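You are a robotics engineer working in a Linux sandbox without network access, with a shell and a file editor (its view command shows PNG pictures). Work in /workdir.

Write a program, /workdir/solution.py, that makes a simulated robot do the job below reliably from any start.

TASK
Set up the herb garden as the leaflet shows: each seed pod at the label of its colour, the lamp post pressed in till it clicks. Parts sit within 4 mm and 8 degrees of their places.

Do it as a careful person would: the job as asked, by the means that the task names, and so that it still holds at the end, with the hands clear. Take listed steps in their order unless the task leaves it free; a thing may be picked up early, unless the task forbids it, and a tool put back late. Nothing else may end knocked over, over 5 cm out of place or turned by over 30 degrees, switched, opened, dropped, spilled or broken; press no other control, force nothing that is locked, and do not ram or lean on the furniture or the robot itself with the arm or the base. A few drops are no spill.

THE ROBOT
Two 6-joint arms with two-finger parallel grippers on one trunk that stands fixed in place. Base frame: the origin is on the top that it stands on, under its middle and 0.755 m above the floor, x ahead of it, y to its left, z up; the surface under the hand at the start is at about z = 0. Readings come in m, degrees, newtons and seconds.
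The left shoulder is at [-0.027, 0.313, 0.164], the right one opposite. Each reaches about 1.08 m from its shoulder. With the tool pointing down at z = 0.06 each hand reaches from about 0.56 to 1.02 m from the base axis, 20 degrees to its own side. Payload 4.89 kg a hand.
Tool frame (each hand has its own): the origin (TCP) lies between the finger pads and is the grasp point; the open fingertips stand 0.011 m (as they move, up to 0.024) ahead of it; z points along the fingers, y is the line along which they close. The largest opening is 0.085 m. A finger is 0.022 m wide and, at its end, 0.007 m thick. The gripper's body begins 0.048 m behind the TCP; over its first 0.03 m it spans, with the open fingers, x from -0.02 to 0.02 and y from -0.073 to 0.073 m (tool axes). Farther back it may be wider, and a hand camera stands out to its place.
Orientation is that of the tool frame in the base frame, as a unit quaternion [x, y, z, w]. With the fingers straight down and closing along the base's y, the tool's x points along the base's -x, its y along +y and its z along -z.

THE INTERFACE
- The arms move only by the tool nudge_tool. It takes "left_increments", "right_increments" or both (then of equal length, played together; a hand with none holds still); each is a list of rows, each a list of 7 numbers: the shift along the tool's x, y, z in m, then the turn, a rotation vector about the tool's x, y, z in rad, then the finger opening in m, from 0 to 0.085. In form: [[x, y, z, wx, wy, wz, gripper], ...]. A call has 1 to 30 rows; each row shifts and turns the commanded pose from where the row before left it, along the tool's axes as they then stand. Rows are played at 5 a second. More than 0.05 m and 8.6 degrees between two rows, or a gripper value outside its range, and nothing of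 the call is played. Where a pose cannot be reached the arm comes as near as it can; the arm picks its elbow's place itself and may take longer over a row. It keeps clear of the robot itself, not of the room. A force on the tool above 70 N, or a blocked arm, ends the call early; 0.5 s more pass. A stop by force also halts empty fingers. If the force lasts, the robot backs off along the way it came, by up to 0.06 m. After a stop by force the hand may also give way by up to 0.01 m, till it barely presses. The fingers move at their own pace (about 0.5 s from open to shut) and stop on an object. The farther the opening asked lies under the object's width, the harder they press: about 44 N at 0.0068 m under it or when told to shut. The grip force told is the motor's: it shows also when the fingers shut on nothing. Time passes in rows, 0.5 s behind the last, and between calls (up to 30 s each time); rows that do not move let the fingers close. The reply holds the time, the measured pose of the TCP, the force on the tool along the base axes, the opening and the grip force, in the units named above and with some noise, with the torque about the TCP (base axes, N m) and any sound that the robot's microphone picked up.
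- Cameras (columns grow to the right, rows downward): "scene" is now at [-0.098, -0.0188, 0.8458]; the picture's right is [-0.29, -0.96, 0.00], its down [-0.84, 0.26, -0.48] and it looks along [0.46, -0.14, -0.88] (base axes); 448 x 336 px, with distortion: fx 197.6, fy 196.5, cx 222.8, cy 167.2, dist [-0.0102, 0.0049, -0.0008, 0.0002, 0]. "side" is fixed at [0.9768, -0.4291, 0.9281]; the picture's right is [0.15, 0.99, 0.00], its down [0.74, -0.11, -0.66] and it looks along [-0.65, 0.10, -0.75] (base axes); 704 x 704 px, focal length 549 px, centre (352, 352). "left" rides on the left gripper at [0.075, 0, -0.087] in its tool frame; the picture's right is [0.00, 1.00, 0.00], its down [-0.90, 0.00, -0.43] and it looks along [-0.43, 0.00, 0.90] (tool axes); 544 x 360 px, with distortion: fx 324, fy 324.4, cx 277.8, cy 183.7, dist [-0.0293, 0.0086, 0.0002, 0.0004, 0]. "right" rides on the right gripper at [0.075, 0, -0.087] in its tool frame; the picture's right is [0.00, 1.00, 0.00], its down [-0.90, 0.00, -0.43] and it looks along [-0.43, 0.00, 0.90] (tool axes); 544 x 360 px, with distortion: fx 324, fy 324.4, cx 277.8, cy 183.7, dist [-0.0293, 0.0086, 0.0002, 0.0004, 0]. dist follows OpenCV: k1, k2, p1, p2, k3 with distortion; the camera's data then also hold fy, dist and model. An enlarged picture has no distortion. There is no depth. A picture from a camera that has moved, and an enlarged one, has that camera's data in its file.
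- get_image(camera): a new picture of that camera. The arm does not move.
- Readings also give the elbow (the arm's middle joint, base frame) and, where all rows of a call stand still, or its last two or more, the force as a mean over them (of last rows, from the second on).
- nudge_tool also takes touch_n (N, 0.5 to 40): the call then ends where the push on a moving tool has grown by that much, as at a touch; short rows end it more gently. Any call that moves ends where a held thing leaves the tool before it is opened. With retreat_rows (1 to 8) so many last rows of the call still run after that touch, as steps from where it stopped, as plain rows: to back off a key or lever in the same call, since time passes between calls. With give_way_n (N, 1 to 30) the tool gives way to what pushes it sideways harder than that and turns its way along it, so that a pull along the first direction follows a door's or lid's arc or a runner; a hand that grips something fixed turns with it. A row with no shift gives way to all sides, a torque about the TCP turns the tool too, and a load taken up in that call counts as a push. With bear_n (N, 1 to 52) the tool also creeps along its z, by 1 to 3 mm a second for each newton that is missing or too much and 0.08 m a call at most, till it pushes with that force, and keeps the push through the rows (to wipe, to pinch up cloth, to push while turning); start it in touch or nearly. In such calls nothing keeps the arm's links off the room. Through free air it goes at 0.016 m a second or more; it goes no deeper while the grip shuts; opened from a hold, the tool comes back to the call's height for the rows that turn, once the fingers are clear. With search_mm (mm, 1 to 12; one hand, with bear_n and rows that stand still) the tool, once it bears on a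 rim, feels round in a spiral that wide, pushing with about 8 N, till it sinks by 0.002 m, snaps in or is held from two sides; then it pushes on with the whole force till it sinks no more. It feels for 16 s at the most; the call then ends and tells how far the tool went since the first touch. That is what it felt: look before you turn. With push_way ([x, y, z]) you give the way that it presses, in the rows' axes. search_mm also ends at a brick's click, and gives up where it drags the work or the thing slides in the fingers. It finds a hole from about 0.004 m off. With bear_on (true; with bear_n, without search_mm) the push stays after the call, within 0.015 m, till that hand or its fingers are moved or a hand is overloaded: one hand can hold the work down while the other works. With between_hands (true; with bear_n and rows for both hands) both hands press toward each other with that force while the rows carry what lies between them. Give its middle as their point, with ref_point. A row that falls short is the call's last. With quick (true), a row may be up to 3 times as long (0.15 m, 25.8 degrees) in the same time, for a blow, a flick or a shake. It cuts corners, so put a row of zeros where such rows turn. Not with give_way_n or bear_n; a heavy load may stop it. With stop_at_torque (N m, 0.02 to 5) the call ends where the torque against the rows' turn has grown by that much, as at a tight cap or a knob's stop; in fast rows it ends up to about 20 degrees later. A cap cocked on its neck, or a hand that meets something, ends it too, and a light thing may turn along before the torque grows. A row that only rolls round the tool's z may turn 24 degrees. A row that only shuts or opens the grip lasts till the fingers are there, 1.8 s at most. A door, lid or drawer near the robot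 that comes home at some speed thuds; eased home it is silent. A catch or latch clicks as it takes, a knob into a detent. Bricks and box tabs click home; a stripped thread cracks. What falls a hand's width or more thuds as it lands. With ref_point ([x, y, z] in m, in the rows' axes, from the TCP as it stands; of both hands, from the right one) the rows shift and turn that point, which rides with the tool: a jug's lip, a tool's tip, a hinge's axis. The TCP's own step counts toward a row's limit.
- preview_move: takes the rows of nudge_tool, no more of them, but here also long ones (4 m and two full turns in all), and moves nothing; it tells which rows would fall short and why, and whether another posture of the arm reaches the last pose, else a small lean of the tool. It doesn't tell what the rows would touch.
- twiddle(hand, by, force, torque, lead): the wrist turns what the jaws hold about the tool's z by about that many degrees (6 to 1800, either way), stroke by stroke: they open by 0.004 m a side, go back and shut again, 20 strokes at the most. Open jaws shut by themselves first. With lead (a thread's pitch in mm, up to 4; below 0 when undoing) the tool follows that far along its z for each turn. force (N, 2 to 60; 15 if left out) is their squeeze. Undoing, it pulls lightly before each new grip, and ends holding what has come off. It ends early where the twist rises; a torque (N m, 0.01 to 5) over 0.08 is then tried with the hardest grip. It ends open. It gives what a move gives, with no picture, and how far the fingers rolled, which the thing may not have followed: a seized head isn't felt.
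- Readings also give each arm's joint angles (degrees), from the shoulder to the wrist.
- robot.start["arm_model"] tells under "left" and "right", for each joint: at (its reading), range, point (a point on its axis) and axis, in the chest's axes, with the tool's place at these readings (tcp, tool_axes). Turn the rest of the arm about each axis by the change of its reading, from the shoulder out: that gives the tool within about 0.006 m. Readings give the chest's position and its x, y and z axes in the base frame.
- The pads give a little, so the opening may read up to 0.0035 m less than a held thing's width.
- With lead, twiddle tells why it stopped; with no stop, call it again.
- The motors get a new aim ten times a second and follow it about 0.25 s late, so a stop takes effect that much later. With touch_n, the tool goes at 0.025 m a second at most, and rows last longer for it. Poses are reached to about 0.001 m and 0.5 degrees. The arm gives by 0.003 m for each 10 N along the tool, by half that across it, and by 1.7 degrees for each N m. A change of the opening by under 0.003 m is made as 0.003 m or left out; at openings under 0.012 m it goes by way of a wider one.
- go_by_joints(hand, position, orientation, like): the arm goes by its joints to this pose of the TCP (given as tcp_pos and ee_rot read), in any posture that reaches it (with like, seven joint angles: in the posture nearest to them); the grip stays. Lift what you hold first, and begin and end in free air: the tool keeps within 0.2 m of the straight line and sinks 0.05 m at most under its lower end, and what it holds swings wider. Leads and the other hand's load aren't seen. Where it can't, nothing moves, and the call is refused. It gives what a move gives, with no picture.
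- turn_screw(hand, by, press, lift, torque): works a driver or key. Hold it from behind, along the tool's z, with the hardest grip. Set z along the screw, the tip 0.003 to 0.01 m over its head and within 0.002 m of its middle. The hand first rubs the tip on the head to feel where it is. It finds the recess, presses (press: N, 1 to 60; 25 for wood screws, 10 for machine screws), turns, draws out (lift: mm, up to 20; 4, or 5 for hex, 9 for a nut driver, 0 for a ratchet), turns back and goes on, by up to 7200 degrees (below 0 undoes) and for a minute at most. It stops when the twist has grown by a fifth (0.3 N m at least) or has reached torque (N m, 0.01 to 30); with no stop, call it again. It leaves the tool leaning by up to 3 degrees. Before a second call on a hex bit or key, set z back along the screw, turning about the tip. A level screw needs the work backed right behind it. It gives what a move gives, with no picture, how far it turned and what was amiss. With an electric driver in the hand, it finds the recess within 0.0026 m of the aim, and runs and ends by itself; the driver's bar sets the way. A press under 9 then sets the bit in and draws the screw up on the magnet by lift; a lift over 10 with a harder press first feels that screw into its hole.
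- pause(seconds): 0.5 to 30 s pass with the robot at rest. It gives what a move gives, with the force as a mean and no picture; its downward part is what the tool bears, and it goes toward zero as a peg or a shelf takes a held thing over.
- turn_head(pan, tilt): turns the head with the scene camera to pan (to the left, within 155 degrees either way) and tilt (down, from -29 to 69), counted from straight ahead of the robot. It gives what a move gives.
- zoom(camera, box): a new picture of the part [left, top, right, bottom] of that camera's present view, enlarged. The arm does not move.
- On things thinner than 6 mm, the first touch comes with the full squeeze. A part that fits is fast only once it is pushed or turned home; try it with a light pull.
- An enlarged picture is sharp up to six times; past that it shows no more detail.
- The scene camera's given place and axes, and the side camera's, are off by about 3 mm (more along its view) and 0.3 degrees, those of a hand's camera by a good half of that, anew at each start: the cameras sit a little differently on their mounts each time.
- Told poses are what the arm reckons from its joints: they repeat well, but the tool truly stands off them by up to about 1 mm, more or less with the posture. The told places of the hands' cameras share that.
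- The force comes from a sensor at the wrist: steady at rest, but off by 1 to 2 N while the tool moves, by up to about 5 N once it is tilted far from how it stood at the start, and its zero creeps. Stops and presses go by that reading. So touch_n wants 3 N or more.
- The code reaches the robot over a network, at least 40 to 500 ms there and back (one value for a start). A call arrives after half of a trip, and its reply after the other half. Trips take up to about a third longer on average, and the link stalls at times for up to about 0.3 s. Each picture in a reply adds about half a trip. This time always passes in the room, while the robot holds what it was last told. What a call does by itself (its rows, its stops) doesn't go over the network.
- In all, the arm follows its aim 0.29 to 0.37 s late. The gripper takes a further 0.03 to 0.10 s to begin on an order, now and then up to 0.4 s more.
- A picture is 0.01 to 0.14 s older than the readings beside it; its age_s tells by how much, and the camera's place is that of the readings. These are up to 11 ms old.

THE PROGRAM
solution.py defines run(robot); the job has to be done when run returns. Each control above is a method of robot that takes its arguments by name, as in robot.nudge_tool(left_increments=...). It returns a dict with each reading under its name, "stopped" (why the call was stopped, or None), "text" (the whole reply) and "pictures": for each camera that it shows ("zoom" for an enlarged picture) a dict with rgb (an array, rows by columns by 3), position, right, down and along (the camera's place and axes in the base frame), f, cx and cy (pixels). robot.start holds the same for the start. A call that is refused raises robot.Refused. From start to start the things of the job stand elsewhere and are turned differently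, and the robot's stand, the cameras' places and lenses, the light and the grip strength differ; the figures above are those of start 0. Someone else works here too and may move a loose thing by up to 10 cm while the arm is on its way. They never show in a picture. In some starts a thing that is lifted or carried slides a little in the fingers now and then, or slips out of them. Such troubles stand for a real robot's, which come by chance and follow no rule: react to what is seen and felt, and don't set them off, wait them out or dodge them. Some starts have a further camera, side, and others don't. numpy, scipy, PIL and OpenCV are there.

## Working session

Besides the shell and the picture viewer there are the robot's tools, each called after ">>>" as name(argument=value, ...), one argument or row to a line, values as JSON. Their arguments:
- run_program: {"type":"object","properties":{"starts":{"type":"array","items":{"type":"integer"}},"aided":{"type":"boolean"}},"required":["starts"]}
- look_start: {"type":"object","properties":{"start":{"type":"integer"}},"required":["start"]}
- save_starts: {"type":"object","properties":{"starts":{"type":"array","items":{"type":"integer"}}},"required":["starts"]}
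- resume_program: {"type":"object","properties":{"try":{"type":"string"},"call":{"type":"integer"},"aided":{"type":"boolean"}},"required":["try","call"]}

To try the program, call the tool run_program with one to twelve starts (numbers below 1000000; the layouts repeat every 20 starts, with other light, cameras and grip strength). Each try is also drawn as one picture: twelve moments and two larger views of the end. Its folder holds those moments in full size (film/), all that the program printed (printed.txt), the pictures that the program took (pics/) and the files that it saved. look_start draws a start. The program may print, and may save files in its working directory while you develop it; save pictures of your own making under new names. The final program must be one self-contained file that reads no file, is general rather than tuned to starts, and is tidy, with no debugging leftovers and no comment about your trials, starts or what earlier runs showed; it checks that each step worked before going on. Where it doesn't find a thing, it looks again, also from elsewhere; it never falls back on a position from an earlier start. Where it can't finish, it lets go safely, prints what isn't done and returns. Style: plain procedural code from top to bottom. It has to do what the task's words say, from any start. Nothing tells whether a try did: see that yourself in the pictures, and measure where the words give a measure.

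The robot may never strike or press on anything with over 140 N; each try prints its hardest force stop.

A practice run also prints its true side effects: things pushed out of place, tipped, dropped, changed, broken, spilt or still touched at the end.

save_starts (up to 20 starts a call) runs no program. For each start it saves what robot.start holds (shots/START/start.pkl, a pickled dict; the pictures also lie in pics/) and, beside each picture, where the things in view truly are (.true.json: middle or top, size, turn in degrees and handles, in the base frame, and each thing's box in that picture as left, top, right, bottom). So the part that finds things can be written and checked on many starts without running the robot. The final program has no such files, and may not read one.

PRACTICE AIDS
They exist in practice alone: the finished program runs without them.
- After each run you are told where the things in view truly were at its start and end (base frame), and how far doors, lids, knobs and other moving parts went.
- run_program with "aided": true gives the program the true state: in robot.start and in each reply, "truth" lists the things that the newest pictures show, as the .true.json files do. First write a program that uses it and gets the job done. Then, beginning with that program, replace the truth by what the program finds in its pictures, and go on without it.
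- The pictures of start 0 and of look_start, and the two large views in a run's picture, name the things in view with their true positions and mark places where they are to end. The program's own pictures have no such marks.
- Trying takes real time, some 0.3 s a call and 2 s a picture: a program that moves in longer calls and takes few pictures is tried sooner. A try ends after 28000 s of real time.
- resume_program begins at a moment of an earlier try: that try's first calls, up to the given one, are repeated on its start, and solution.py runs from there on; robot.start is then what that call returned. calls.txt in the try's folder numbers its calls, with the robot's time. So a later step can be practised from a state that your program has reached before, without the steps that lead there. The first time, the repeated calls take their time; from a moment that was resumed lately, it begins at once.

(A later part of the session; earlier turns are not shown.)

```bash
cd /workdir && cat src/d_work.py
```

```text
# ---------------------------------------------------------------- taking and carrying a part

def hold_at(point, deep, width, play, squeeze, yaws=range(0, 360, 15)):
    """A way to hold a part: where, how far the fingertips reach down past that, the width there, the open fingers'
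    play to each side, how far under the width they shut, and the turns of the hand."""
    return dict(point=point, deep=deep, width=width, play=play, squeeze=squeeze, yaws=yaws)


HOLDS = {
    "circulator": [hold_at((0, 0, 33), 4.2, 10.2, 6, 11), hold_at((0, 0, 16), 9, 29.5, 6, 8, (0, 180)),
                   hold_at((0, 0, 16), 9, 39.5, 6, 8, (90, 270))],
    "deck": [hold_at((0, -46, 19), 7, 18, 7, 18, (0, 180))],
    "gauge": [hold_at((0, 0, 56), 17, 18.8, 7, 8)],
    "basket": [hold_at((0, 0, 35.5), 13.5, 42.8, 4.5, 5.5)],
    "pod": [hold_at((0, 0, 45), 13, 24.9, 6, 5.5)],
    "dome": [hold_at((0, 0, 13), 10, 42.2, 4, 5.5)],
    "post": [hold_at((0, 0, 160), 15, 12, 9, 12, (0, 180)), hold_at((0, 0, 160), 15, 16, 9, 12, (90, 270))],
    "lamp": [hold_at((0, -6, 22), 16, 22.7, 7, 22, (90, 270))],
}
# Up to this height a part ends sunk in what it goes into, so that the fingertips cannot follow it there.
SUNK = {"gauge": 50, "basket": 34, "pod": 43}


def open_width(grip):
    return grip["width"] + 2 * grip["play"]


@functools.lru_cache
def hand_points(opening):
    """Points on the fingers, the gripper's body and the camera, in the tool frame."""
    body = [(-20, 20, -70, 70, -78, -48), (-38, 38, -45, 45, -150, -78), (45, 105, -30, 30, -120, -70)]
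    return np.vstack([box_edges(*b, 4) for b in finger_boxes(opening)] + [box_edges(*b, 10) for b in body])[:, :3]


@functools.lru_cache
def grips_on(kind):
    """All grips on a part, with the hand's pose in the part's frame, in families that differ in the hand's turn only."""
    families = []
    for (rank, hold), lean in itertools.product(enumerate(HOLDS[kind]), range(-170, 181, 10)):
        sin, cos = abs(np.sin(np.radians(lean))), abs(np.cos(np.radians(lean)))
        full = max(0, hold["deep"] - 11 * sin) / max(cos, 0.4) if abs(lean) < 80 else 7
        for depth in [full] + [depth for depth in (7, 4.5, 2, 0) if depth < full - 1]:
            family = [dict(hold, kind=kind, yaw=yaw, depth=depth, shallow=depth < full, makeshift=False,
                           cost=2 * rank + 0.4 * (hold["deep"] - full) + full - depth,
                           hand=tool(hold["point"], yaw, lean) @ pose((0, 0, depth - fingertip(hold["width"]))))
                      for yaw in hold["yaws"]]
            points = hand_points(open_width(hold))
            families.append([grip for grip in family
                             if clearance(carried(grip["hand"], points), SHAPES[kind]["solids"]) > 0.5])
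    return families


def pinches(part):
    """Makeshift grips from above on a small part, across whatever it offers, each in a family of its own."""
    kind, families = part["kind"], []
    for yaw, lean in itertools.product(range(0, 360, 15), (0, 15, -15, 30, -30)):
        at = inverse(part["frame"]) @ tool(middle_of(kind, part["frame"]), yaw, lean)
        x, y, _ = carried(inverse(at), bulk(kind)).T
        low, high = y[abs(x) < 13].min(), y[abs(x) < 13].max()
        hold = hold_at(carried(at, (0, (low + high) / 2, 0)), 6, round(high - low), 4, 4)
        at = at @ pose((0, (low + high) / 2, 6 - fingertip(hold["width"])))
        families.append([dict(hold, kind=kind, yaw=0, depth=6, shallow=False, makeshift=True, cost=(high - low) / 10, hand=at)])
    return families


def short_of_seat(grip, held):
    """How high over its seat a part is when the fingertips are just clear of what it goes into."""
    tips = carried(inverse(held), [(x, 0, fingertip(grip["width"])) for x in (-11, 11)])
    return max(0, SUNK.get(grip["kind"], -99) + 1.5 - tips[:, 2].min())


def backdrop(x):
    """How high the leaflet, which leans behind the farthest parts, may stand at this distance."""
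    return np.minimum(2 * (x - state["far"] - 35), 270)


def room_for(hand, frame, grip, solids, floor):
    """How near the open hand and the wrist come to the things about them, up to 8 mm."""
    local = hand_points(open_width(grip))
    points, joints = carried(frame, local), wrist_joints(hand, frame)
    if ((points[:, 2] < np.maximum(floor + 1.5, backdrop(points[:, 0]))).any()
            or (joints[:, 2] < WRIST_RADIUS + np.maximum(45, backdrop(joints[:, 0] + 40))).any()):
        return -1
    near = solids[gaps(frame[None, :3, 3], solids)[0] < 170]
    return min(clearance(points[local[:, 2] < fingertip(grip["width"]) - 2], near),
               clearance(joints, solids) - WRIST_RADIUS, 8)


def cells(points):
    return tuple(np.clip(points[:, :2] / 5 + 250, 0, 499).astype(int).T)


def skyline(hand, part):
    """A map of how high things stand, for carrying the part. A part that is unaccounted for may stand anywhere."""
    ground = max([40 if hand == "left" else 20]
                 + [TRAY + SHAPES[kind]["height"] for kind in KINDS[hand] if unaccounted(hand, kind) > 0])
    heights = np.tile(np.maximum(ground, backdrop(5 * (np.arange(500.0) - 250)))[:, None], 500)
    for other in bystanders(hand, part):
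        points = body_of(other)
        np.maximum.at(heights, cells(points), points[:, 2])
    return cv2.dilate(heights, cv2.getStructuringElement(cv2.MORPH_ELLIPSE, (7, 7)))


def way_above(hand, heights, load, stops):
    """The poses of a way through the stops that rises just enough to keep the load and the wrist over the heights."""
    legs = [between(hand, first, last, 8, 2)[0][:-1] for first, last in zip(stops, stops[1:])]
    path, needs = [*itertools.chain(*legs), stops[-1]], []
    underside = np.vstack([ring(0.7 * WRIST_RADIUS, -0.7 * WRIST_RADIUS, 20)[:, :3], (0, 0, -WRIST_RADIUS)])
    for frame in path:
        points = np.vstack([carried(frame, load), *(joint + underside for joint in wrist_joints(hand, frame))])
        needs.append(frame[2, 3] + 8 + (heights[cells(points)] - points[:, 2]).max())
    needs[0], needs[-1] = max(needs[0], stops[0][2, 3]), max(needs[-1], stops[-1][2, 3])
    levels = np.maximum.accumulate(needs)[1:]
    levels = levels.max() - (levels.max() - levels) // 25 * 25
    way, leg_of = [], np.repeat(range(len(legs)), [len(leg) for leg in legs])
    for (level, _), span in itertools.groupby(range(len(levels)), key=lambda at: (levels[at], leg_of[at])):
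        span = list(span)
        way += [raised(frame, level - frame[2, 3]) for frame in (path[span[0]], path[span[-1] + 1])]
    return way


def low_way(hand, part, grip, held, start, end):
    """The lowest way to carry the part, straight or round the near side. It ends at or above the end."""
    heights = skyline(hand, part)
    load = np.vstack([carried(held, bulk(part["kind"])), hand_points(grip["width"])])
    path = between(hand, start, end, 20, 5)[0]
    ways = [way_above(hand, heights, load, [start, end])]
    for back, turning in itertools.product((50, 85, 115), (True, False)):
        vias = [shifted(path[int(share * len(path))], (-back, 0, 0)) for share in (0.25, 0.8)]
        vias = [via if turning else shifted(start, (via - start)[:3, 3]) for via in vias]
        if apart(start, end) > 150 and all(in_reach(hand, via) and carried(via, load)[:, 0].min() > 90 for via in vias):
            ways.append(way_above(hand, heights, load, [start, *vias, end]))
    return min(ways, key=lambda way: max(frame[2, 3] for frame in way) + 30 * (way is not ways[0]))


def openings(hand, family, frame, sunk, solids, limit):
    """The grips of a family that the hand can take on a part at this pose, tilted no more than the limit:
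    each with the hand's pose, its room and what that pose costs."""
    found = []
    for grip in family:
        at = raised(frame, sunk and short_of_seat(grip, inverse(grip["hand"]))) @ grip["hand"]
        tilt = 180 - tilt_of(at)
        if tilt < limit and (limit > 45 or not grip["shallow"]) and in_reach(hand, at):
            room = room_for(hand, at, grip, solids, lowest(grip["kind"], frame))
            cost = tilt / 16 + (tilt / 45) ** 2 + 1.5 * (at[2, 0] < -0.1) - 0.3 * room
            cost += 8 * sum(abs(at - other)[:3].max() < 12 and abs(at - other)[:3, :3].max() < 0.3 for other in state["misses"])
            found += [(grip, at, room, cost)] * bool(room > 0.5)
    return found


def plan(hand, part, families, ends, sunk, limit):
    """Choose a grip on the part and one of the ends for it: in reach, with room, and with little tilting and turning.
    Returns the grip and the part's pose at that end, or None."""
    period, solids, options = SHAPES[part["kind"]]["period"], solids_of(bystanders(hand, part)), []
    for family in families:
        picks = openings(hand, family, part["frame"], False, solids, limit)
        for end in ends if picks else []:
            puts = openings(hand, family, end, sunk, solids, limit)
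            for (grip, pick, room, cost), (other, put, other_room, other_cost) in itertools.product(picks, puts):
                if period == 0 or (grip["yaw"] - other["yaw"]) % period == 0:
                    turning = turn_between(hand, state["aim"][hand], pick) + turn_between(hand, pick, put)
                    total = grip["cost"] + cost + other_cost + turning / 120 - min(room, other_room)
                    total += 6 * (part["kind"] == "lamp" and grip["yaw"] == 90)
                    options.append((total, grip, pick, put, end @ pose(yaw=other["yaw"] - grip["yaw"])))
    refused = collections.Counter()
    for total, grip, pick, put, end in sorted(options, key=lambda option: option[0]):
        keys = [tuple(np.round(frame[:3, :3] / 0.2).ravel()) + (frame is pick,) for frame in (pick, put)]
        if refused.total() < 80 and max(refused[key] for key in keys) < 3:
            way = low_way(hand, part, grip, inverse(grip["hand"]), pick, put)
            if reachable(hand, way_over(state["aim"][hand], pick) + way + [put]):
                dbg('plan', part['kind'], 'at', part['frame'][:3, 3], 'cost', total, 'depth', grip['depth'], 'tilts', 180 - tilt_of(pick), 180 - tilt_of(put), 'turns', wrist_turn(hand, pick), wrist_turn(hand, put), 'refused', refused.total() // 2)  # dbg
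                return grip, end
            refused.update(keys)
    dbg('no plan', len(options), limit, refused.total() // 2)  # dbg
    return None


def holding(hand, grip):
    return state["reading"][hand + "_grip_force"] > 4 and abs(width_of(hand) - grip["width"] + 1) < 3


def hover_height(part, grip):
    """How far over its grip the hand is well clear of the part."""
    return body_of(part)[:, 2].max() - carried(part["frame"] @ grip["hand"], (0, 0, fingertip(grip["width"])))[2] + 25


def confirm(hand, part, grip):
    """Look at the part from just above its grip, and note how it lies. Returns whether it is there."""
    kind, others = part["kind"], solids_of(bystanders(hand, part))
    if not travel(hand, raised(part["frame"] @ grip["hand"], hover_height(part, grip)), min(WIDE, open_width(grip) + 20)):
        return False
    view = look(hand, corners(kind, part["frame"], 8))
    frame, quality = spot(view, kind, part["frame"], 8, others, 3, 0.2)
    dbg('hover', kind, frame[:3, 3], 'moved', untwist(inverse(part['frame']) @ frame), quality)  # dbg
    if part["views"]:
        part["frame"] = fit([*part["views"], view], kind, frame, FREE, 1.5, others)[0]
        return quality > 0.4
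    frame[2, 3] = TRAY * (frame[2, 3] > 3.5)
    part["frame"] = fit([view], kind, frame, (5, 5, 0.1, 0.1, 0.1, 3), 2, others)[0]
    return quality > (0.6 if kind == "dome" else 0.45) and looks_like(view, kind, part["frame"])


def let_go(hand, part, grip):
    set_fingers(hand, open_width(grip))
    move(hand, raised(state["aim"][hand], hover_height(part, grip)), stride=15)


def grasp(hand, part, grip):
    """Come down on the part and shut the fingers. Returns its pose in the hand, or None."""
    pick = part["frame"] @ grip["hand"]
    move(hand, raised(pick, hover_height(part, grip) - 15), opening=open_width(grip))
    if move(hand, pick, stride=5, touch_n=5) or measured(hand)[2, 3] < pick[2, 3] + np.clip(grip["depth"], 2.5, 7):
        set_fingers(hand, max(0, grip["width"] - grip["squeeze"]))
        if grip["makeshift"]:
            while state["reading"][hand + "_grip_force"] < 12 and state["opening"][hand] > 14:
                set_fingers(hand, state["opening"][hand] - 3.5)
            grip["width"] = width_of(hand) + 1
        dbg('grip', width_of(hand), state['reading'][hand + '_grip_force'], untwist(inverse(pick) @ measured(hand)), state['reading'][hand + '_wrist_force'])  # dbg
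        if holding(hand, grip):
            held = inverse(measured(hand)) @ part["frame"]
            held[1, 3] -= carried(held, grip["point"])[1]
            return held
    let_go(hand, part, grip)
    return None


def carry(hand, part, grip, held, frame):
    """Carry the held part to this pose, or as low over it as is safe. Returns whether it got there."""
    way = low_way(hand, part, grip, held, state["aim"][hand], frame @ inverse(held))
    dbg('way', np.round(np.array([w[2, 3] for w in way[::2]]) - way[0][2, 3] + (way[0] @ held)[2, 3]))  # dbg
    if sabotage(hand, part, grip, way): return False  # dbg
    return move(hand, *way, stride=22) and holding(hand, grip)


def held_pose(hand, view, kind, held, slide=18):
    """Where the part sits in the hand, as the picture shows it: it may have turned between the pads,
    or slid down by so many mm."""
    at = measured(hand)
    pads, guess = at @ pose((0, 0, fingertip(width_of(hand)) - 10)), at @ held
    spin = 3 if kind == "circulator" else 0.4
    frame, kept = fit([view], kind, guess, (0.7, 0.4, 0.25, 0.2, 0.3, spin), 1.5, pivot=pads, least=2)
    step = np.degrees(1.3 / max(SHAPES[kind]["size"], SHAPES[kind]["height"]))
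    starts = [pads @ twist((0, 0, 0, 0, swing, turn)) @ inverse(pads) @ guess
              for swing in np.arange(-(14 // step), 14 // step + 1) * step
              for turn in (np.arange(-15, 16, 2.5) if kind == "circulator" else [0])]
    aside = np.cross(at[:3, 1], (0, 0, 1))
    shifts = np.array([side * aside - (0, 0, down) for side in range(-2, 3) for down in range(-2, slide + 1)])
    best, rating = frame, 1.15 * kept
    for start in [guess] + leading(4, sweep([view], kind, starts, shifts, 1, view["fingers"])):
        slid, quality = fit([view], kind, start, (1, 0.4, 1, 0.5, 2, spin), 1.5, pivot=pads, least=2)
        change = untwist(inverse(pads) @ slid @ inverse(guess) @ pads)
        quality /= 1 + 0.015 * np.linalg.norm(change) + 0.25 * (np.linalg.norm(change[:3]) > 1.5)
        if quality > rating:
            best, rating = slid, quality
    dbg('in hand', untwist(inverse(pads) @ frame @ inverse(guess) @ pads), 2 * kept, *(['SLID', untwist(inverse(pads) @ best @ inverse(guess) @ pads), 2 * rating] if best is not frame else []))  # dbg
    return inverse(at) @ best


def set_down(hand, part, grip, held, end):
    """Set the held part down at this pose and let go. Returns whether it was held till then."""
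    if not carry(hand, part, grip, held, raised(end, 10)) and not holding(hand, grip):
        return False
    held = held_pose(hand, look(hand), part["kind"], held)
    move(hand, raised(end, 10) @ inverse(held), stride=5, touch_n=5)
    move(hand, raised(end, -4) @ inverse(held), stride=1.5, touch_n=3)
    kept = holding(hand, grip)
    let_go(hand, dict(part, frame=end), grip)
    return kept


# ---------------------------------------------------------------- putting a part in its place

def step_of(name, kind, on, point, entry, slack, hole=None):
    """A step: its part ends at the point in the frame of what it goes on, having gone in by entry.
    It may be let go so many mm (slack) before that."""
    return dict(name=name, kind=kind, on=on, offset=pose(point), entry=entry, slack=slack, hole=hole,
                hand="left" if kind in KINDS["left"] else "right")


STEPS = [step_of("circulator", "circulator", "pen", (0, 0, 8), 7.8, 3), step_of("deck", "deck", "tank", (0, 0, 70), 6, 1.6),
         step_of("gauge", "gauge", "deck", (*GAUGE_HOLE, -39), 50, 15),
         *(step_of(f"basket {n + 1}", "basket", "deck", (*HOLES[n], -23), 34, 8) for n in range(5)),
         *(step_of(f"pod {n + 1}", "pod", "deck", (*HOLES[n], -19), 43, 10, n) for n in range(5)),
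         *(step_of(f"dome {n + 1}", "dome", f"basket {n + 1}", (0, 0, 37), 23, 4) for n in range(5)),
         step_of("post", "post", "socket", (0, 0, 20), 40, 20), step_of("lamp", "lamp", "post", (0, 0, 168), 22, 6)]
# The parts that fit so closely that the hand may have to feel for their places.
CLOSE_FITS = ("circulator", "gauge", "post", "lamp")


def goal_of(step):
    return frame_of(step["on"]) @ step["offset"]


def height_over(hand, held, goal):
    return (inverse(goal) @ measured(hand) @ held)[2, 3]


def sink_to(hand, held, goal, height, stride, touch):
    """Lower the held part straight to that height over its goal. Returns whether it touched nothing."""
    drop = goal[:3, 2] * (height - height_over(hand, held, goal))
    clear = move(hand, shifted(state["aim"][hand], drop), stride=stride, touch_n=touch)
    dbg('  at', height, untwist(inverse(goal) @ measured(hand) @ held), state['reading'][hand + '_wrist_force'])  # dbg
    return clear


def bear(hand, force, rows, **options):
    """Push straight down with this force."""
    way = (measured(hand)[:3, :3].T @ (0, 0, -1)).tolist()
    play(hand, [[0.0] * 6 + [state["opening"][hand] / 1000]] * rows, bear_n=force, push_way=way, **options)


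def line_up(hand, step, part, grip, held, turn):
    """Bring the held part just over its place, correcting by sight. Returns its pose in the hand, or None."""
    kind, on = step["kind"], step["on"]
    over = step["entry"] + (36 if kind == "lamp" else 8)
    # A part that would hide its place from the camera stops beside it first.
    aside = 50 if kind == "deck" else 100 if (kind, grip["yaw"]) == ("lamp", 90) else 0
    if not carry(hand, part, grip, held, goal_of(step) @ turn @ pose((0, aside, over))):
        return None
    view = look(hand)
    held = held_pose(hand, view, kind, held)
    load = [dict(kind=kind, frame=measured(hand) @ held)] * (kind != "dome")
    if not any(sight(view, mark, 8, solids_of(load)) for mark in dict.fromkeys((on, landmark()))):
        return None
    if not move(hand, raised(goal_of(step) @ turn, over) @ inverse(held), stride=5, touch_n=8) or not holding(hand, grip):
        return None
    if kind not in ("deck", "basket", "pod"):
        goal = goal_of(step)
        view = look(hand, np.vstack([carried(goal, grid(30, 30) + (0, 0, z)) for z in (step["entry"] - 10, over + 35)]))
        held = held_pose(hand, view, kind, held, 2)
        load = [dict(kind=kind, frame=measured(hand) @ held)] * (kind != "dome")
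        sight(view, on, 3, solids_of(load))
    return held


def insert(hand, step, grip, held, goal):
    """Lower the lined-up part into its place, till it rests or the fingertips can go no farther.
    Returns whether it is in."""
    entry, short, close = step["entry"], short_of_seat(grip, held), step["kind"] in CLOSE_FITS
    if all(move(hand, goal @ pose((0, 0, entry + gap)) @ inverse(held), stride=2.5, touch_n=4) for gap in (5, 2)[not close:]):
        sink_to(hand, held, goal, entry - 4, 1.5, 5)
    for feel in (close, False):
        if holding(hand, grip) and height_over(hand, held, goal) < entry - 2.5:
            if short > 0:
                sink_to(hand, held, goal, short, 5, 6)
            elif height_over(hand, held, goal) < 8 or sink_to(hand, held, goal, 4, 5, 7):
                sink_to(hand, held, goal, -3, 1.3, 4)
            if height_over(hand, held, goal) < short + step["slack"]:
                return True
        if feel and holding(hand, grip):
            bear(hand, 9, 8, search_mm=3)
            dbg('  felt', untwist(inverse(goal) @ measured(hand) @ held), state['reading'][hand + '_wrist_force'])  # dbg
    return False


def put(hand, step, part, grip, held, turn):
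    """Put the held part in its place and let go, or else put it back. Returns whether it went in."""
    for _ in range(5):
        lined_up = line_up(hand, step, part, grip, held, turn)
        if lined_up is None:
            break
        held, goal = lined_up, goal_of(step) @ turn
        if step["kind"] in ("post", "lamp"): checkpoint('over' + step['kind'], held=held, goal=goal)  # dbg
        if insert(hand, step, grip, held, goal):
            let_go(hand, dict(part, frame=goal), grip)
            return True
        if not holding(hand, grip):
            break
    if holding(hand, grip) and set_down(hand, part, grip, held, part["frame"]):
        doubt(part, part["frame"])
    else:
        note_fall(hand)
    return False


def note_fall(hand):
    print("  it slipped out")
    state["falls"].append(measured(hand)[:2, 3])


def seated(hand, step, turn, from_here):
    """Check by sight, from more sides if need be, that the part sits in its place, and note it there."""
    kind, name = step["kind"], step["name"]
    goal = goal_of(step) @ turn
    top = carried(goal, (0, 0, SHAPES[kind]["height"]))
    for lean in [None] * from_here + [15, 5]:
        if lean is None or stand_over(hand, top, 300, [yaw + 120 * (lean == 5) for yaw in near_turns(hand)], lean):
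            view = look(hand, corners(kind, goal, 20))
            frame, quality = spot(view, kind, goal, 5, solids_of(assembly(without=(name, "dome"))), 0.3, 0.2)
            miss = untwist(inverse(goal) @ frame)
            dbg('check', miss, quality)  # dbg
            if quality > 0.55 and np.linalg.norm(miss[:3]) < 4:
                frame[2, 3] = goal[2, 3]
                state["placed"][name] = dict(kind=kind, offset=inverse(state["tank"]) @ frame @ inverse(turn))
                return True
    state["placed"].pop(name, None)
    return False


def stand_up(hand, part):
    """A grip and a pose at which to set down a part that cannot go to its place as it lies, or None:
    upright where another was taken from, or else lying another way, or else just where there is more room."""
    kind, solids = part["kind"], solids_of(bystanders(hand, part))
    places = [(*place, 0) for place in state["spots"][hand][-3:]] + [(*middle_of(kind, part["frame"])[:2], 0)]
    choices = [(pose(), grips_on(kind))] * (kind not in ("gauge", "post"))
    choices += [(pose((0, 0, 0), 0, *RESTS[kind][0]), grips_on(kind))]
    choices += [(part["frame"], pinches(part))] if is_small(kind) else []
    for rest, families in choices:
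        yaws = [0] if tilt_of(rest) < 1 and SHAPES[kind]["period"] == 0 else range(0, 360, 45)
        ends = [pose(place, yaw) @ resting(kind, rest, TRAY) for place in places for yaw in yaws]
        ends = [end for end in ends if clearance(carried(end, bulk(kind)), solids) > 8
                and abs(end[:3, 2] - part["frame"][:3, 2]).max() + apart(end, part["frame"]) / 50 > 0.8]
        choice = plan(hand, part, families, ends, False, 92)
        if choice:
            return choice
    return None


def attempt(step):
    """Find the step's part, take it and put it in its place. One that lies awkwardly is only set down anew."""
    hand = step["hand"]
    part = survey(hand, step)
    if part is None:
        raise Unfinished(f"the {step['name']} was not found")
    goal, seen_at = goal_of(step), part["frame"]
    families = grips_on(step["kind"])
    direct = plan(hand, part, families, [goal], True, 31) or plan(hand, part, families, [goal], True, 92)
    grip, end = direct or stand_up(hand, part) or (None, None)
    if grip is None or not confirm(hand, part, grip):
        doubt(part, seen_at)
        return
    held = grasp(hand, part, grip)
    if held is None:
        state["misses"].append(part["frame"] @ grip["hand"])
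        return
    if not part["views"] and not state["falls"] and step["kind"] not in ("gauge", "post", "lamp"):
        state["spots"][hand].append(part["frame"][:2, 3])
    if not direct:
        set_down(hand, part, grip, held, end)
        state["falls"].append(measured(hand)[:2, 3])
    elif put(hand, step, part, grip, held, inverse(goal) @ end):
        move(hand, raised(state["aim"][hand], 40), opening=WIDE)
        if not seated(hand, step, inverse(goal) @ end, True):
            state["falls"].append(measured(hand)[:2, 3])


def press_post(hand):
    """Press on the post's top with the shut fingertips, harder and harder till it clicks."""
    top = carried(frame_of("post"), (0, 0, SHAPES["post"]["height"] + fingertip(0)))
    for yaw in near_turns(hand)[:3]:
        target = tool(top, yaw)
        if not state["clicked"] and in_reach(hand, target) and travel(hand, raised(target, 12), 0, top[2] + 30):
            move(hand, raised(target, -4), stride=2, touch_n=4)
            for force in range(8, 53, 4):
                if not state["clicked"]:
                    bear(hand, force, 4, bear_on=True)
                    dbg('  press', force, measured(hand)[:3, 3] - top, state['reading'][hand + '_wrist_force'])  # dbg
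            move(hand, raised(target, 50), stride=15)
    if not state["clicked"]:
        raise Unfinished("the post did not click")


def domes_in_place(hand):
    """Look at the domes again; any that has come off is to be put on anew."""
    domes = [step for step in STEPS if step["kind"] == "dome"]
    seen = stand_over(hand, carried(frame_of("deck"), (0, 18, 40)), 380, near_turns(hand, yaw_of(state["tank"]) + 90))
    if not seen or not sight(look(hand), "deck", 8):
        find_garden(hand)
    return all([seated(hand, step, pose(), True) for step in domes])


def change_to(hand):
    """Clear the other arm away. At a hand's first turn, find the garden with its camera and calibrate that."""
    park("left" if hand == "right" else "right")
    state.update({"busy": hand, "in order": None})
    if hand not in state["calibrated"]:
        for again in range(3):
            if again or "tank" not in state:
                find_garden(hand)
            if calibrate(hand):
                state["calibrated"].append(hand)
                return
        raise Unfinished(f"the {hand} camera could not be calibrated")


def steps_left():
    return [step for step in STEPS if step["name"] not in state["placed"]]


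def do_step(step):
    hand, kind = step["hand"], step["kind"]
    state.update(doubts=collections.defaultdict(list), misses=[], falls=[], clicked=False)
    if hand != state["busy"]:
        change_to(hand)
    if kind == "pod" and "labels" not in state:
        state["labels"] = read_labels(hand)
    for _ in range(10):
        if kind == "lamp" and not domes_in_place(hand):
            return
        attempt(step)
        if step["name"] in state["placed"]:
            if kind == "post":
                press_post(hand)
            return
    raise Unfinished(f"the {step['name']} could not be put in")


def run(robot):
    begin(robot)
    restore()  # dbg
    try:
        for _ in range(2 * len(STEPS)):
            if steps_left():
                print(steps_left()[0]["name"])
                name = steps_left()[0]["name"]  # dbg
                do_step(steps_left()[0])
                checkpoint(name)  # dbg
    except Unfinished as reason:
        print(f"Stopped: {reason}.")
    park(state["busy"])
    print("Not done: " + ", ".join(step["name"] for step in steps_left()) if steps_left() else "The herb garden is set up.")
```

```bash
cd /workdir && cat src/c_task.py
```

```text
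# ---------------------------------------------------------------- finding things

TRAY = 6
KINDS = {"left": ("deck", "lamp", "post", "gauge", "circulator"), "right": ("basket", "pod", "dome")}
FIRST_LOOK = {"left": (375, 150), "right": (390, -465)}
# The share of a part's edges that a picture has to confirm, and points on its top whose colour is checked.
LEAST = {"tank": 0.7, "deck": 0.68, "lamp": 0.7, "post": 0.4, "gauge": 0.42, "circulator": 0.42, "basket": 0.48,
         "pod": 0.4, "dome": 0.4}
FACES = {"basket": np.vstack([ring(13, 46, 5), ring(10, 46, 5)]), "pod": ring(8, 56, 3), "gauge": ring(4, 65, 2),
         "dome": ring(9, 34, 3), "circulator": rectangle(-16, 16, -11, 11, 28, 3), "tank": ring(20, 4, 9),
         "post": rectangle(-6, 6, -4, 4, 190, 1.5), "deck": line((-120, -15, 11), (60, -15, 11), 20),
         "lamp": line((-120, -55, 31), (120, -55, 31), 20)}
# The ways in which a part may lie when it has fallen: its pitch and roll.
ASKEW = [(0, 0), (12, 0), (-12, 0), (0, 19), (0, -19)]
RESTS = {"basket": [(74, 0), (180, 0)], "pod": [(85, 0), (180, 0)], "dome": [(90, 0), (180, 0)], "gauge": [(86, 0)],
         "post": [(90, 0), (0, 90)], "circulator": [(90, 0), (0, 90), (150, 0), (0, 140)], "deck": ASKEW, "lamp": ASKEW}
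# How far a fit may shift and turn a part: one that stands, one that lies, and one that is seen from two sides.
STANDING, LYING, FREE = (20, 20, 1, 0.1, 0.1, 20), (20, 20, 1.5, 4, 4, 20), (10, 10, 10, 10, 10, 10)


def paint(view, frame, points):
    return sample(view["smooth"], project(view, carried(frame, points[:, :3]))[None])


def colours(view, frame, points):
    """Hue, saturation and brightness at points of a part."""
    return cv2.cvtColor(paint(view, frame, points), cv2.COLOR_RGB2HSV)[0]


def hue_of(shades):
    """The hue of the stronger colours among these."""
    return np.degrees(np.angle((shades[:, 1] ** 3 * np.exp(1j * np.radians(shades[:, 0]))).sum()))


def face_of(kind, frame):
    """Points that show a part's colour: on its top if it stands, else inside it."""
    return FACES[kind][:, :3] - (0, 0, 9 * (tilt_of(frame) > 30))


def stands_out(view, kind, frame):
    """Whether a part's top is of one colour, and differs from what lies round it."""
    within, without = (paint(view, frame, FACES[kind][:, :3] * scale)[0] for scale in (1, (1.6, 1.8, 1)))
    scatter = np.linalg.norm(within - np.median(within, axis=0), axis=1)
    return np.percentile(np.linalg.norm(within - without, axis=1), 25) > max(12, np.percentile(scatter, 75))


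def looks_like(view, kind, frame):
    face, lying = face_of(kind, frame), tilt_of(frame) > 30
    if inside(view, project(view, carried(frame, face))).mean() < (0.9 if SHAPES[kind]["size"] < 100 else 0.4):
        return False
    shades = colours(view, frame, face)
    hue, (saturation, value) = hue_of(shades), np.median(shades[:, 1:], axis=0)
    if kind == "basket":
        return np.percentile(shades[:, 2], 10) < 80 and saturation < 0.5
    if kind == "pod":
        dotted = lying or colours(view, frame, ring(1.5, 56, 1))[:, 2].mean() < 0.85 * value
        return saturation > 0.18 and value > 90 and dotted
    if kind == "gauge":
        return abs(hue - 27) < 18 and saturation > 0.3 and value > 150
    if kind == "circulator":
        grey = saturation < (0.15 if 55 < hue < 170 else 0.36)
        return value < 180 and grey and (lying or stands_out(view, kind, frame))
    if kind == "post":
        return value > 120 and saturation < 0.2 and (lying or stands_out(view, kind, frame))
    if kind == "dome":
        return saturation < 0.4 and value > 80 and np.percentile(shades[:, 2], 10) > 0.7 * value
    return saturation < 0.3 and value > 90


def solids_of(parts):
    return np.concatenate([NOTHING] + [solids_at(SHAPES[part["kind"]]["solids"], part["frame"]) for part in parts])


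def clearance(points, solids):
    """How near the points come to the solids."""
    return gaps(points, solids).min() if len(solids) else np.inf


def body_of(part):
    return carried(part["frame"], bulk(part["kind"]))


def lowest(kind, frame):
    return carried(frame, bulk(kind))[:, 2].min()


def resting(kind, frame, floor):
    """A part's pose when it lies turned like the frame on a floor of that height, with its middle over the origin."""
    return shifted(frame, (*-middle_of(kind, frame)[:2], floor - lowest(kind, frame)))


def frame_of(name):
    return state["tank"] @ state["placed"][name]["offset"]


def assembly(without=()):
    """The tank and all that is in place."""
    return [dict(kind=part["kind"], frame=frame_of(name)) for name, part in state["placed"].items()
            if name not in without and part["kind"] not in ("socket", *without)]


def landmark():
    """What shows where the garden stands: the tank, till the deck covers it."""
    return "deck" if "deck" in state["placed"] else "tank"


def note_pose(name, frame):
    """Note where a part of the garden was seen. The tank and the deck take all the rest along."""
    if name in ("tank", "deck"):
        tank = frame @ inverse(state["placed"][name]["offset"])
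        state["tank"] = pose((*tank[:2, 3], 0), yaw_of(tank))
    else:
        state["placed"][name]["offset"] = inverse(state["tank"]) @ frame


def corners(kind, frame, margin=0):
    size = SHAPES[kind]["size"] + margin
    return carried(frame, list(itertools.product((-size, size), (-size, size), (0, SHAPES[kind]["height"]))))


def search(view, kind, rests, known, least, near=None):
    """The parts of a kind that a picture shows resting in these ways beside the known things, the clearest first.
    A place counts for less where a try has failed before."""
    solids, hits, big = solids_of(known), [], SHAPES[kind]["size"] > 100
    core = np.vstack([FACES[kind][:, :3] - (0, 0, 2), (0, 0, 2)])
    for rest in rests:
        upright = tilt_of(rest) < 1
        free = (rough for rough in scan(view, kind, rest, near) if clearance(carried(rough, core), solids) > 0)
        for rough in leading(8 if big else 40, free):
            frame, quality = fit([view], kind, rough, STANDING if upright else LYING, 9 if big else 3.5)
            if quality < least - 0.15:
                continue
            frame, quality = spot(view, kind, frame, 7, solids) if upright else fit([view], kind, frame, LYING, 1, solids)
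            doubts = sum(alike(kind, frame, other) for other in state["doubts"][kind, len(rests) > 1])
            if quality > least and doubts < 2 and looks_like(view, kind, frame):
                hits.append(dict(kind=kind, frame=frame, overview=view, views=[],
                                 merit=quality + 0.5 * all_round(view, kind, frame, solids) - 0.5 * doubts,
                                 hue=hue_of(colours(view, frame, face_of(kind, frame)))))
    return distinct(hits)


def doubt(part, frame):
    """Note a failed try on a part at this pose. Those taken for standing and for fallen are kept apart."""
    state["doubts"][part["kind"], bool(part["views"])].append(frame)


def distinct(hits):
    """The best hit at each place."""
    found = []
    for hit in sorted(hits, key=lambda entry: -entry["merit"]):
        found += [hit] * (not any(alike(hit["kind"], hit["frame"], other["frame"], 1.5) for other in found))
    return found


def alike(kind, one, other, sizes=0.7):
    """Whether a part at these two poses has its middle and its top at about the same places."""
    points = [(0, 0, SHAPES[kind]["height"] / 2), (0, 0, SHAPES[kind]["height"])]
    return np.linalg.norm(carried(one, points) - carried(other, points), axis=1).max() < sizes * SHAPES[kind]["size"]


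def spot(view, kind, guess, slack, others, rise=1.0, least=0.35):
    """Find a part within so many mm of where it is expected."""
    part = SHAPES[kind]
    pitch = max(1.0, slack / 12)
    turn = np.degrees(1.5 * pitch / part["size"])
    yaws = np.arange(-4, 5) * turn if part["period"] else [0]
    rough = leading(3, sweep([view], kind, [guess @ pose(yaw=yaw) for yaw in yaws], grid(slack, pitch), pitch, others))
    fits = [fit([view], kind, frame, (2, 2, rise, 0.1, 0.1, 3), 1.5 * pitch, others, least=least)
            for frame in [guess] + rough]
    return max(fits, key=lambda hit: hit[1] * (1.2 if hit is fits[0] else 1))


def sight(view, name, slack, others=NOTHING, least=0.4):
    """Bring the pose of a part of the garden up to date. Returns whether the picture shows it about where it was."""
    kind = state["placed"][name]["kind"]
    others = np.concatenate([others, solids_of(assembly(without=(name, "tank", "pen")))])
    frame, quality = spot(view, kind, frame_of(name), slack, others, 0.1, 0.12)
    dbg('sight', name, untwist(inverse(frame_of(name)) @ frame), quality)  # dbg
    if quality > least:
        note_pose(name, frame)
    return quality > least


def garden_in(view):
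    """The pose of the tank, or of the deck on it with all that it bears, as a picture shows it, or None."""
    kind, best, rating = landmark(), None, LEAST[landmark()]
    for rough in leading(8, scan(view, kind, state["placed"][kind]["offset"])):
        frame, cover = fit([view], kind, rough, STANDING, 9)[0], NOTHING
        if kind == "deck":
            change = frame @ inverse(frame_of(kind))
            if abs(yaw_of(change)) > 90:
                continue
            cover = solids_at(solids_of(assembly(without=("tank", "pen", "deck"))), change)
        frame, quality = fit([view], kind, frame, STANDING, 2, cover)
        if quality > rating and looks_like(view, kind, frame):
            best, rating = frame, quality
    dbg('garden', *([] if best is None else [best[:2, 3], yaw_of(best), rating]))  # dbg
    return best


def find_garden(hand):
    """Search the table for the garden, and look at it from right above."""
    middle = state["tank"][:2, 3] if "tank" in state else np.array([330, -130])
    places = [middle + step for step in ((0, 0), (0, 150), (0, -150), (120, 0), (-110, 0))]
    for _ in range(9):
        if places and stand_over(hand, (*places[0], 70), 420, near_turns(hand, 0)):
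            frame = garden_in(look(hand))
            if frame is not None and np.linalg.norm(frame[:2, 3] - places[0]) < 45:
                note_pose(landmark(), frame)
                return
            places[1:1] = [frame[:2, 3]] if frame is not None else []
        del places[:1]
    raise Unfinished(f"the {landmark()} was not found")


def adjust(sights, frame):
    """The camera's pose on its mount and the thing's pose that agree best with several sights of that thing,
    and how many pixels its edges then miss by."""
    spread, total = np.array([2, 2, 2, 0.25, 0.25, 0.25, 20, 20, 0.1, 0.05, 0.05, 10]), np.zeros(12)
    pivot, moved = pose(frame[:3, 3]), frame
    for tolerance in (5, 2, 1, 0.5, 0.3):
        rows, offsets = [], []
        for view, model, normals, seen in sights:
            view["eye"], points = view["told"] @ twist(total[:6]), carried(moved, model)
            rows.append(np.c_[-leverage(view, points, normals, view["eye"]), leverage(view, points, normals, pivot)])
            offsets.append(seen - (project(view, points) * normals).sum(1))
        offsets = np.concatenate(offsets)
        total += solve(np.vstack(rows), offsets, np.ones(len(offsets)), tolerance, total, spread)
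        moved = pivot @ twist(total[6:]) @ inverse(pivot) @ frame
    return twist(total[:6]), moved, np.median(abs(offsets))


def edges_seen(view, kind, frame, others):
    """The edge points of a thing that a picture shows, with their normals and places in it, or None."""
    frame = spot(view, kind, frame, 8, others, 3)[0]
    frame, quality = fit([view], kind, frame, (5, 5, 5, 0.5, 0.5, 2), 1.0, others)
    if quality < 0.55:
        return None
    points, normals, offsets, found, _ = nearest_edges(view, kind, frame, 0.7, others)
    seen = (project(view, points) * normals).sum(1) + offsets
    return view, carried(inverse(frame), points[found]), normals[found], seen[found]


def calibrate(hand):
    """Work out how the camera sits on the hand, from views of the garden from several sides."""
    kind = landmark()
    frame, sights = frame_of(kind), []
    bearing = arm_bearing(hand, tool(frame[:3, 3]))
    for turn, lean, distance, aside in ((0, 25, 400, 40), (-100, 8, 300, -30), (20, 0, 300, 0), (110, 30, 300, 30),
                                        (-50, 15, 350, 0), (60, 10, 350, -30)):
        middle = carried(frame, (aside, 0, SHAPES[kind]["height"]))
        if len(sights) < 4 and stand_over(hand, middle, distance, near_turns(hand, bearing + turn), lean):
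            seen = edges_seen(look(hand), kind, frame, solids_of(assembly(without=("tank", "pen", "deck"))))
            sights += [seen] if seen else []
    if len(sights) < 3:
        return False
    mount, frame, miss = adjust(sights, frame)
    dbg('cal', hand, untwist(mount), untwist(inverse(frame_of(kind)) @ frame), miss, len(sights))  # dbg
    if miss < 0.5:
        state["mount"][hand] = mount
        note_pose(kind, frame)
    return miss < 0.5


def read_labels(hand):
    """The hue of the label at each hole."""
    for yaw in (0, 90, -90, 180):
        if stand_over(hand, carried(frame_of("deck"), (0, -20, 26)), 380, near_turns(hand, yaw_of(state["tank"]) + yaw)):
            view = look(hand)
            if not sight(view, "deck", 8):
                find_garden(hand)
                continue
            hues = []
            for x, _ in HOLES:
                points = rectangle(x - 20, x + 20, -50, -42, 26, 2)[:, :3]
                there = carried(frame_of("deck"), points)
                seen = inside(view, project(view, there)) & ~hidden(there, view["eye"][:3, 3], view["fingers"], 2)
                if seen.mean() > 0.4:
                    hues.append(hue_of(colours(view, frame_of("deck"), points[seen])))
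            dbg('labels', np.array(hues))  # dbg
            if len(hues) == len(HOLES) and all(abs(wrapped(a - b)) > 20 for a, b in itertools.combinations(hues, 2)):
                return np.array(hues)
    raise Unfinished("the labels could not be read")


def wanted(part, step):
    """Whether a part serves for the step: a pod has to be of its label's colour."""
    if part["kind"] != step["kind"]:
        return False
    return part["kind"] != "pod" or abs(wrapped(state["labels"] - part["hue"])).argmin() == step["hole"]


def unaccounted(hand, kind):
    """How many parts of a kind are neither in place nor known to lie somewhere."""
    return (sum(step["kind"] == kind and step["name"] not in state["placed"] for step in STEPS)
            - sum(part["kind"] == kind for part in state["loose"][hand]))


def bystanders(hand, part=None):
    return [other for other in state["loose"][hand] + assembly() if other is not part]


def ways_to_lie(kind, frame):
    """Poses about the middle of a fallen part: turned any way if it is short, and else tilted a little."""
    part, middle = SHAPES[kind], middle_of(kind, frame)
    if not is_small(kind):
        return [twist(np.r_[middle, tilt]) @ pose(-middle) @ frame @ pose(yaw=spin)
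                for tilt in grid(16, 4) for spin in (0, 90)[:1 + (kind == "post")]]
    return [pose(middle, yaw, pitch) @ pose((0, 0, -part["height"] / 2), spin) for pitch in range(0, 181, 12)
            for yaw in np.linspace(0, 360, 1 + int(30 * np.sin(np.radians(pitch))), endpoint=False)
            for spin in range(0, part["period"] or 1, 15)]


def likelihood(views, kind, frame, others):
    """How well the views bear a pose out. It counts against it if the part would be sunk in something, or float."""
    points = carried(frame, bulk(kind))
    gap = min(points[:, 2].min(), clearance(points, others) + 1)
    share = np.mean([(confirmed(view, kind, frame, others)[0] - 0.3).sum() for view in views]) / len(SHAPES[kind]["edges"])
    return share - 0.04 * max(0, -1.5 - gap) - 0.005 * max(0, gap - TRAY - 2)


def examine(hand, part, others):
    """Work out from two near views how a fallen part lies. Returns whether it is there."""
    kind, views = part["kind"], part["views"]
    middle, pitch = middle_of(kind, part["frame"]), 4 if SHAPES[kind]["size"] > 100 else 2
    for lean, turn in ((25, 0), (0, 90)):
        eyes = {yaw + turn: (viewing(middle, 380, yaw + turn, lean) @ NOMINAL_CAMERA)[:3, 3] for yaw in near_turns(hand)}
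        yaws = sorted(eyes, key=lambda yaw: hidden(middle + grid(12, 12), eyes[yaw], others, 0).sum())
        if not stand_over(hand, middle, 380, yaws, lean):
            return False
        views.append(look(hand, corners(kind, part["frame"], 40)))
    ray = (middle - views[0]["eye"][:3, 3]) / np.linalg.norm(middle - views[0]["eye"][:3, 3])
    shifts = np.vstack([grid(2 * pitch, pitch) + depth * ray for depth in np.arange(-40, 41, pitch)])
    rough = leading(120, sweep(views[:1], kind, ways_to_lie(kind, part["frame"]), grid(27, 3), 3, others))
    rough = leading(24, sweep([part["overview"], *views], kind, [part["frame"], *rough], shifts, pitch, others))
    fits = [fit(views, kind, frame, FREE, 2 * pitch, others) for frame in [part["frame"], *rough]]
    part["frame"], quality = max(fits, key=lambda hit: likelihood(views, kind, hit[0], others))
    part["hue"] = hue_of(colours(views[0], part["frame"], face_of(kind, part["frame"])))
    dbg('examine', kind, middle_of(kind, part['frame']), 'tilt', tilt_of(part['frame']), 'low', lowest(kind, part['frame']), quality, looks_like(views[0], kind, part['frame']), likelihood(views, kind, part['frame'], others), 'round', *[all_round(v, kind, part['frame'], others) for v in views])  # dbg
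    return (quality > 0.45 and sum(all_round(view, kind, part["frame"], others) for view in views) > 0.1
            and looks_like(views[0], kind, part["frame"]) and lowest(kind, part["frame"]) > -4)


def find_fallen(hand, step, views, least):
    """Search the views for the step's part lying on the table, on the garden, or leaning against that."""
    kind, hits = step["kind"], []
    known = [other for other in bystanders(hand) if not ("views" in other and wanted(other, step))]
    for view in views:
        for floors, near in (((TRAY / 2,), None), ((45, 82), carried(state["tank"], bulk("tank")))):
            rests = [resting(kind, pose((0, 0, 0), 0, *rest), floor) for rest in {(0, 0), *RESTS[kind]} for floor in floors]
            hits += search(view, kind, rests, known, least, near)
    hits = distinct(hit for hit in hits if wanted(hit, step))
    dbg('fallen', *['(%.0f,%.0f,%.0f)%.0f/%.2f' % (*middle_of(kind, p['frame']), tilt_of(p['frame']), p['merit']) for p in hits[:8]])  # dbg
    for part in hits[:3]:
        seen_at = part["frame"]
        if examine(hand, part, solids_of(known)) and wanted(part, step):
            loose = [other for other in state["loose"][hand] if clearance(body_of(part), solids_of([other])) > -4]
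            state["loose"][hand] = loose + [part]
            return part
        state["doubts"][kind, True] += [seen_at] * 2
    return None


def watch_garden(hand):
    """A view of the garden, always from the same place. Its pose is brought up to date if it has been moved."""
    state.setdefault("home", state["tank"][:2, 3])
    if not stand_over(hand, (*state["home"], 0), 450, near_turns(hand, 45 * (1 + SIDES[hand]))):
        raise Unfinished("the garden is out of reach")
    view = look(hand)
    if not sight(view, landmark(), 8, least=LEAST[landmark()]):
        find_garden(hand)
    return view


def overviews(hand):
    """Views of the hand's side of the table, of where a part fell, and of all round."""
    (x, y), side = FIRST_LOOK[hand], SIDES[hand]
    places = [(x, y, 0)] + [(*place, 0) for place in state["falls"][-1:]] + [(x, y - 150 * side, 90)]
    places += [(*state["tank"][:2, 3], 90), (x, y + 120 * side, -90), (x + 120, y, 0), (x - 120, y, 0),
               (480, -100, 90), (200, -100, -90)]
    for x, y, yaw in places:
        if stand_over(hand, (x, y, 0), 450, near_turns(hand, yaw + 45 * (1 + side))):
            yield look(hand)


def survey(hand, step):
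    """Look over the loose parts, from more places if need be, and return one for the step. A part that fell comes
    first: it is sought where the pictures have changed since all was last in order."""
    state["loose"][hand] = []
    garden = watch_garden(hand)
    for count, view in enumerate(overviews(hand)):
        loose = state["loose"][hand]
        for kind in KINDS[hand]:
            if unaccounted(hand, kind) > 0:
                loose += search(view, kind, [pose((0, 0, TRAY))], bystanders(hand), LEAST[kind])[:unaccounted(hand, kind)]
        dbg('seen', *['%s(%.0f,%.0f)%.2f' % (p['kind'][:3], *p['frame'][:2, 3], p['merit']) for p in loose])  # dbg
        if "far" not in state and loose:
            state["far"] = max(body_of(part)[:, 0].max() for part in loose)
        if state["in order"] is None or not (count or state["falls"] or any(unaccounted(hand, kind) for kind in KINDS[hand])):
            state["in order"] = garden, view
        fitting, part = [part for part in loose if wanted(part, step)], None
        if count == 0 and (state["falls"] or not fitting):
            part = find_fallen(hand, step, list(map(changes, (garden, view), state["in order"])), 0.3)
        elif not fitting:
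            part = find_fallen(hand, step, [view], LEAST[step["kind"]])
        if part or fitting:
            return part or max(fitting, key=lambda hit: hit["frame"][0, 3] + 300 * hit["merit"])
    return None
```

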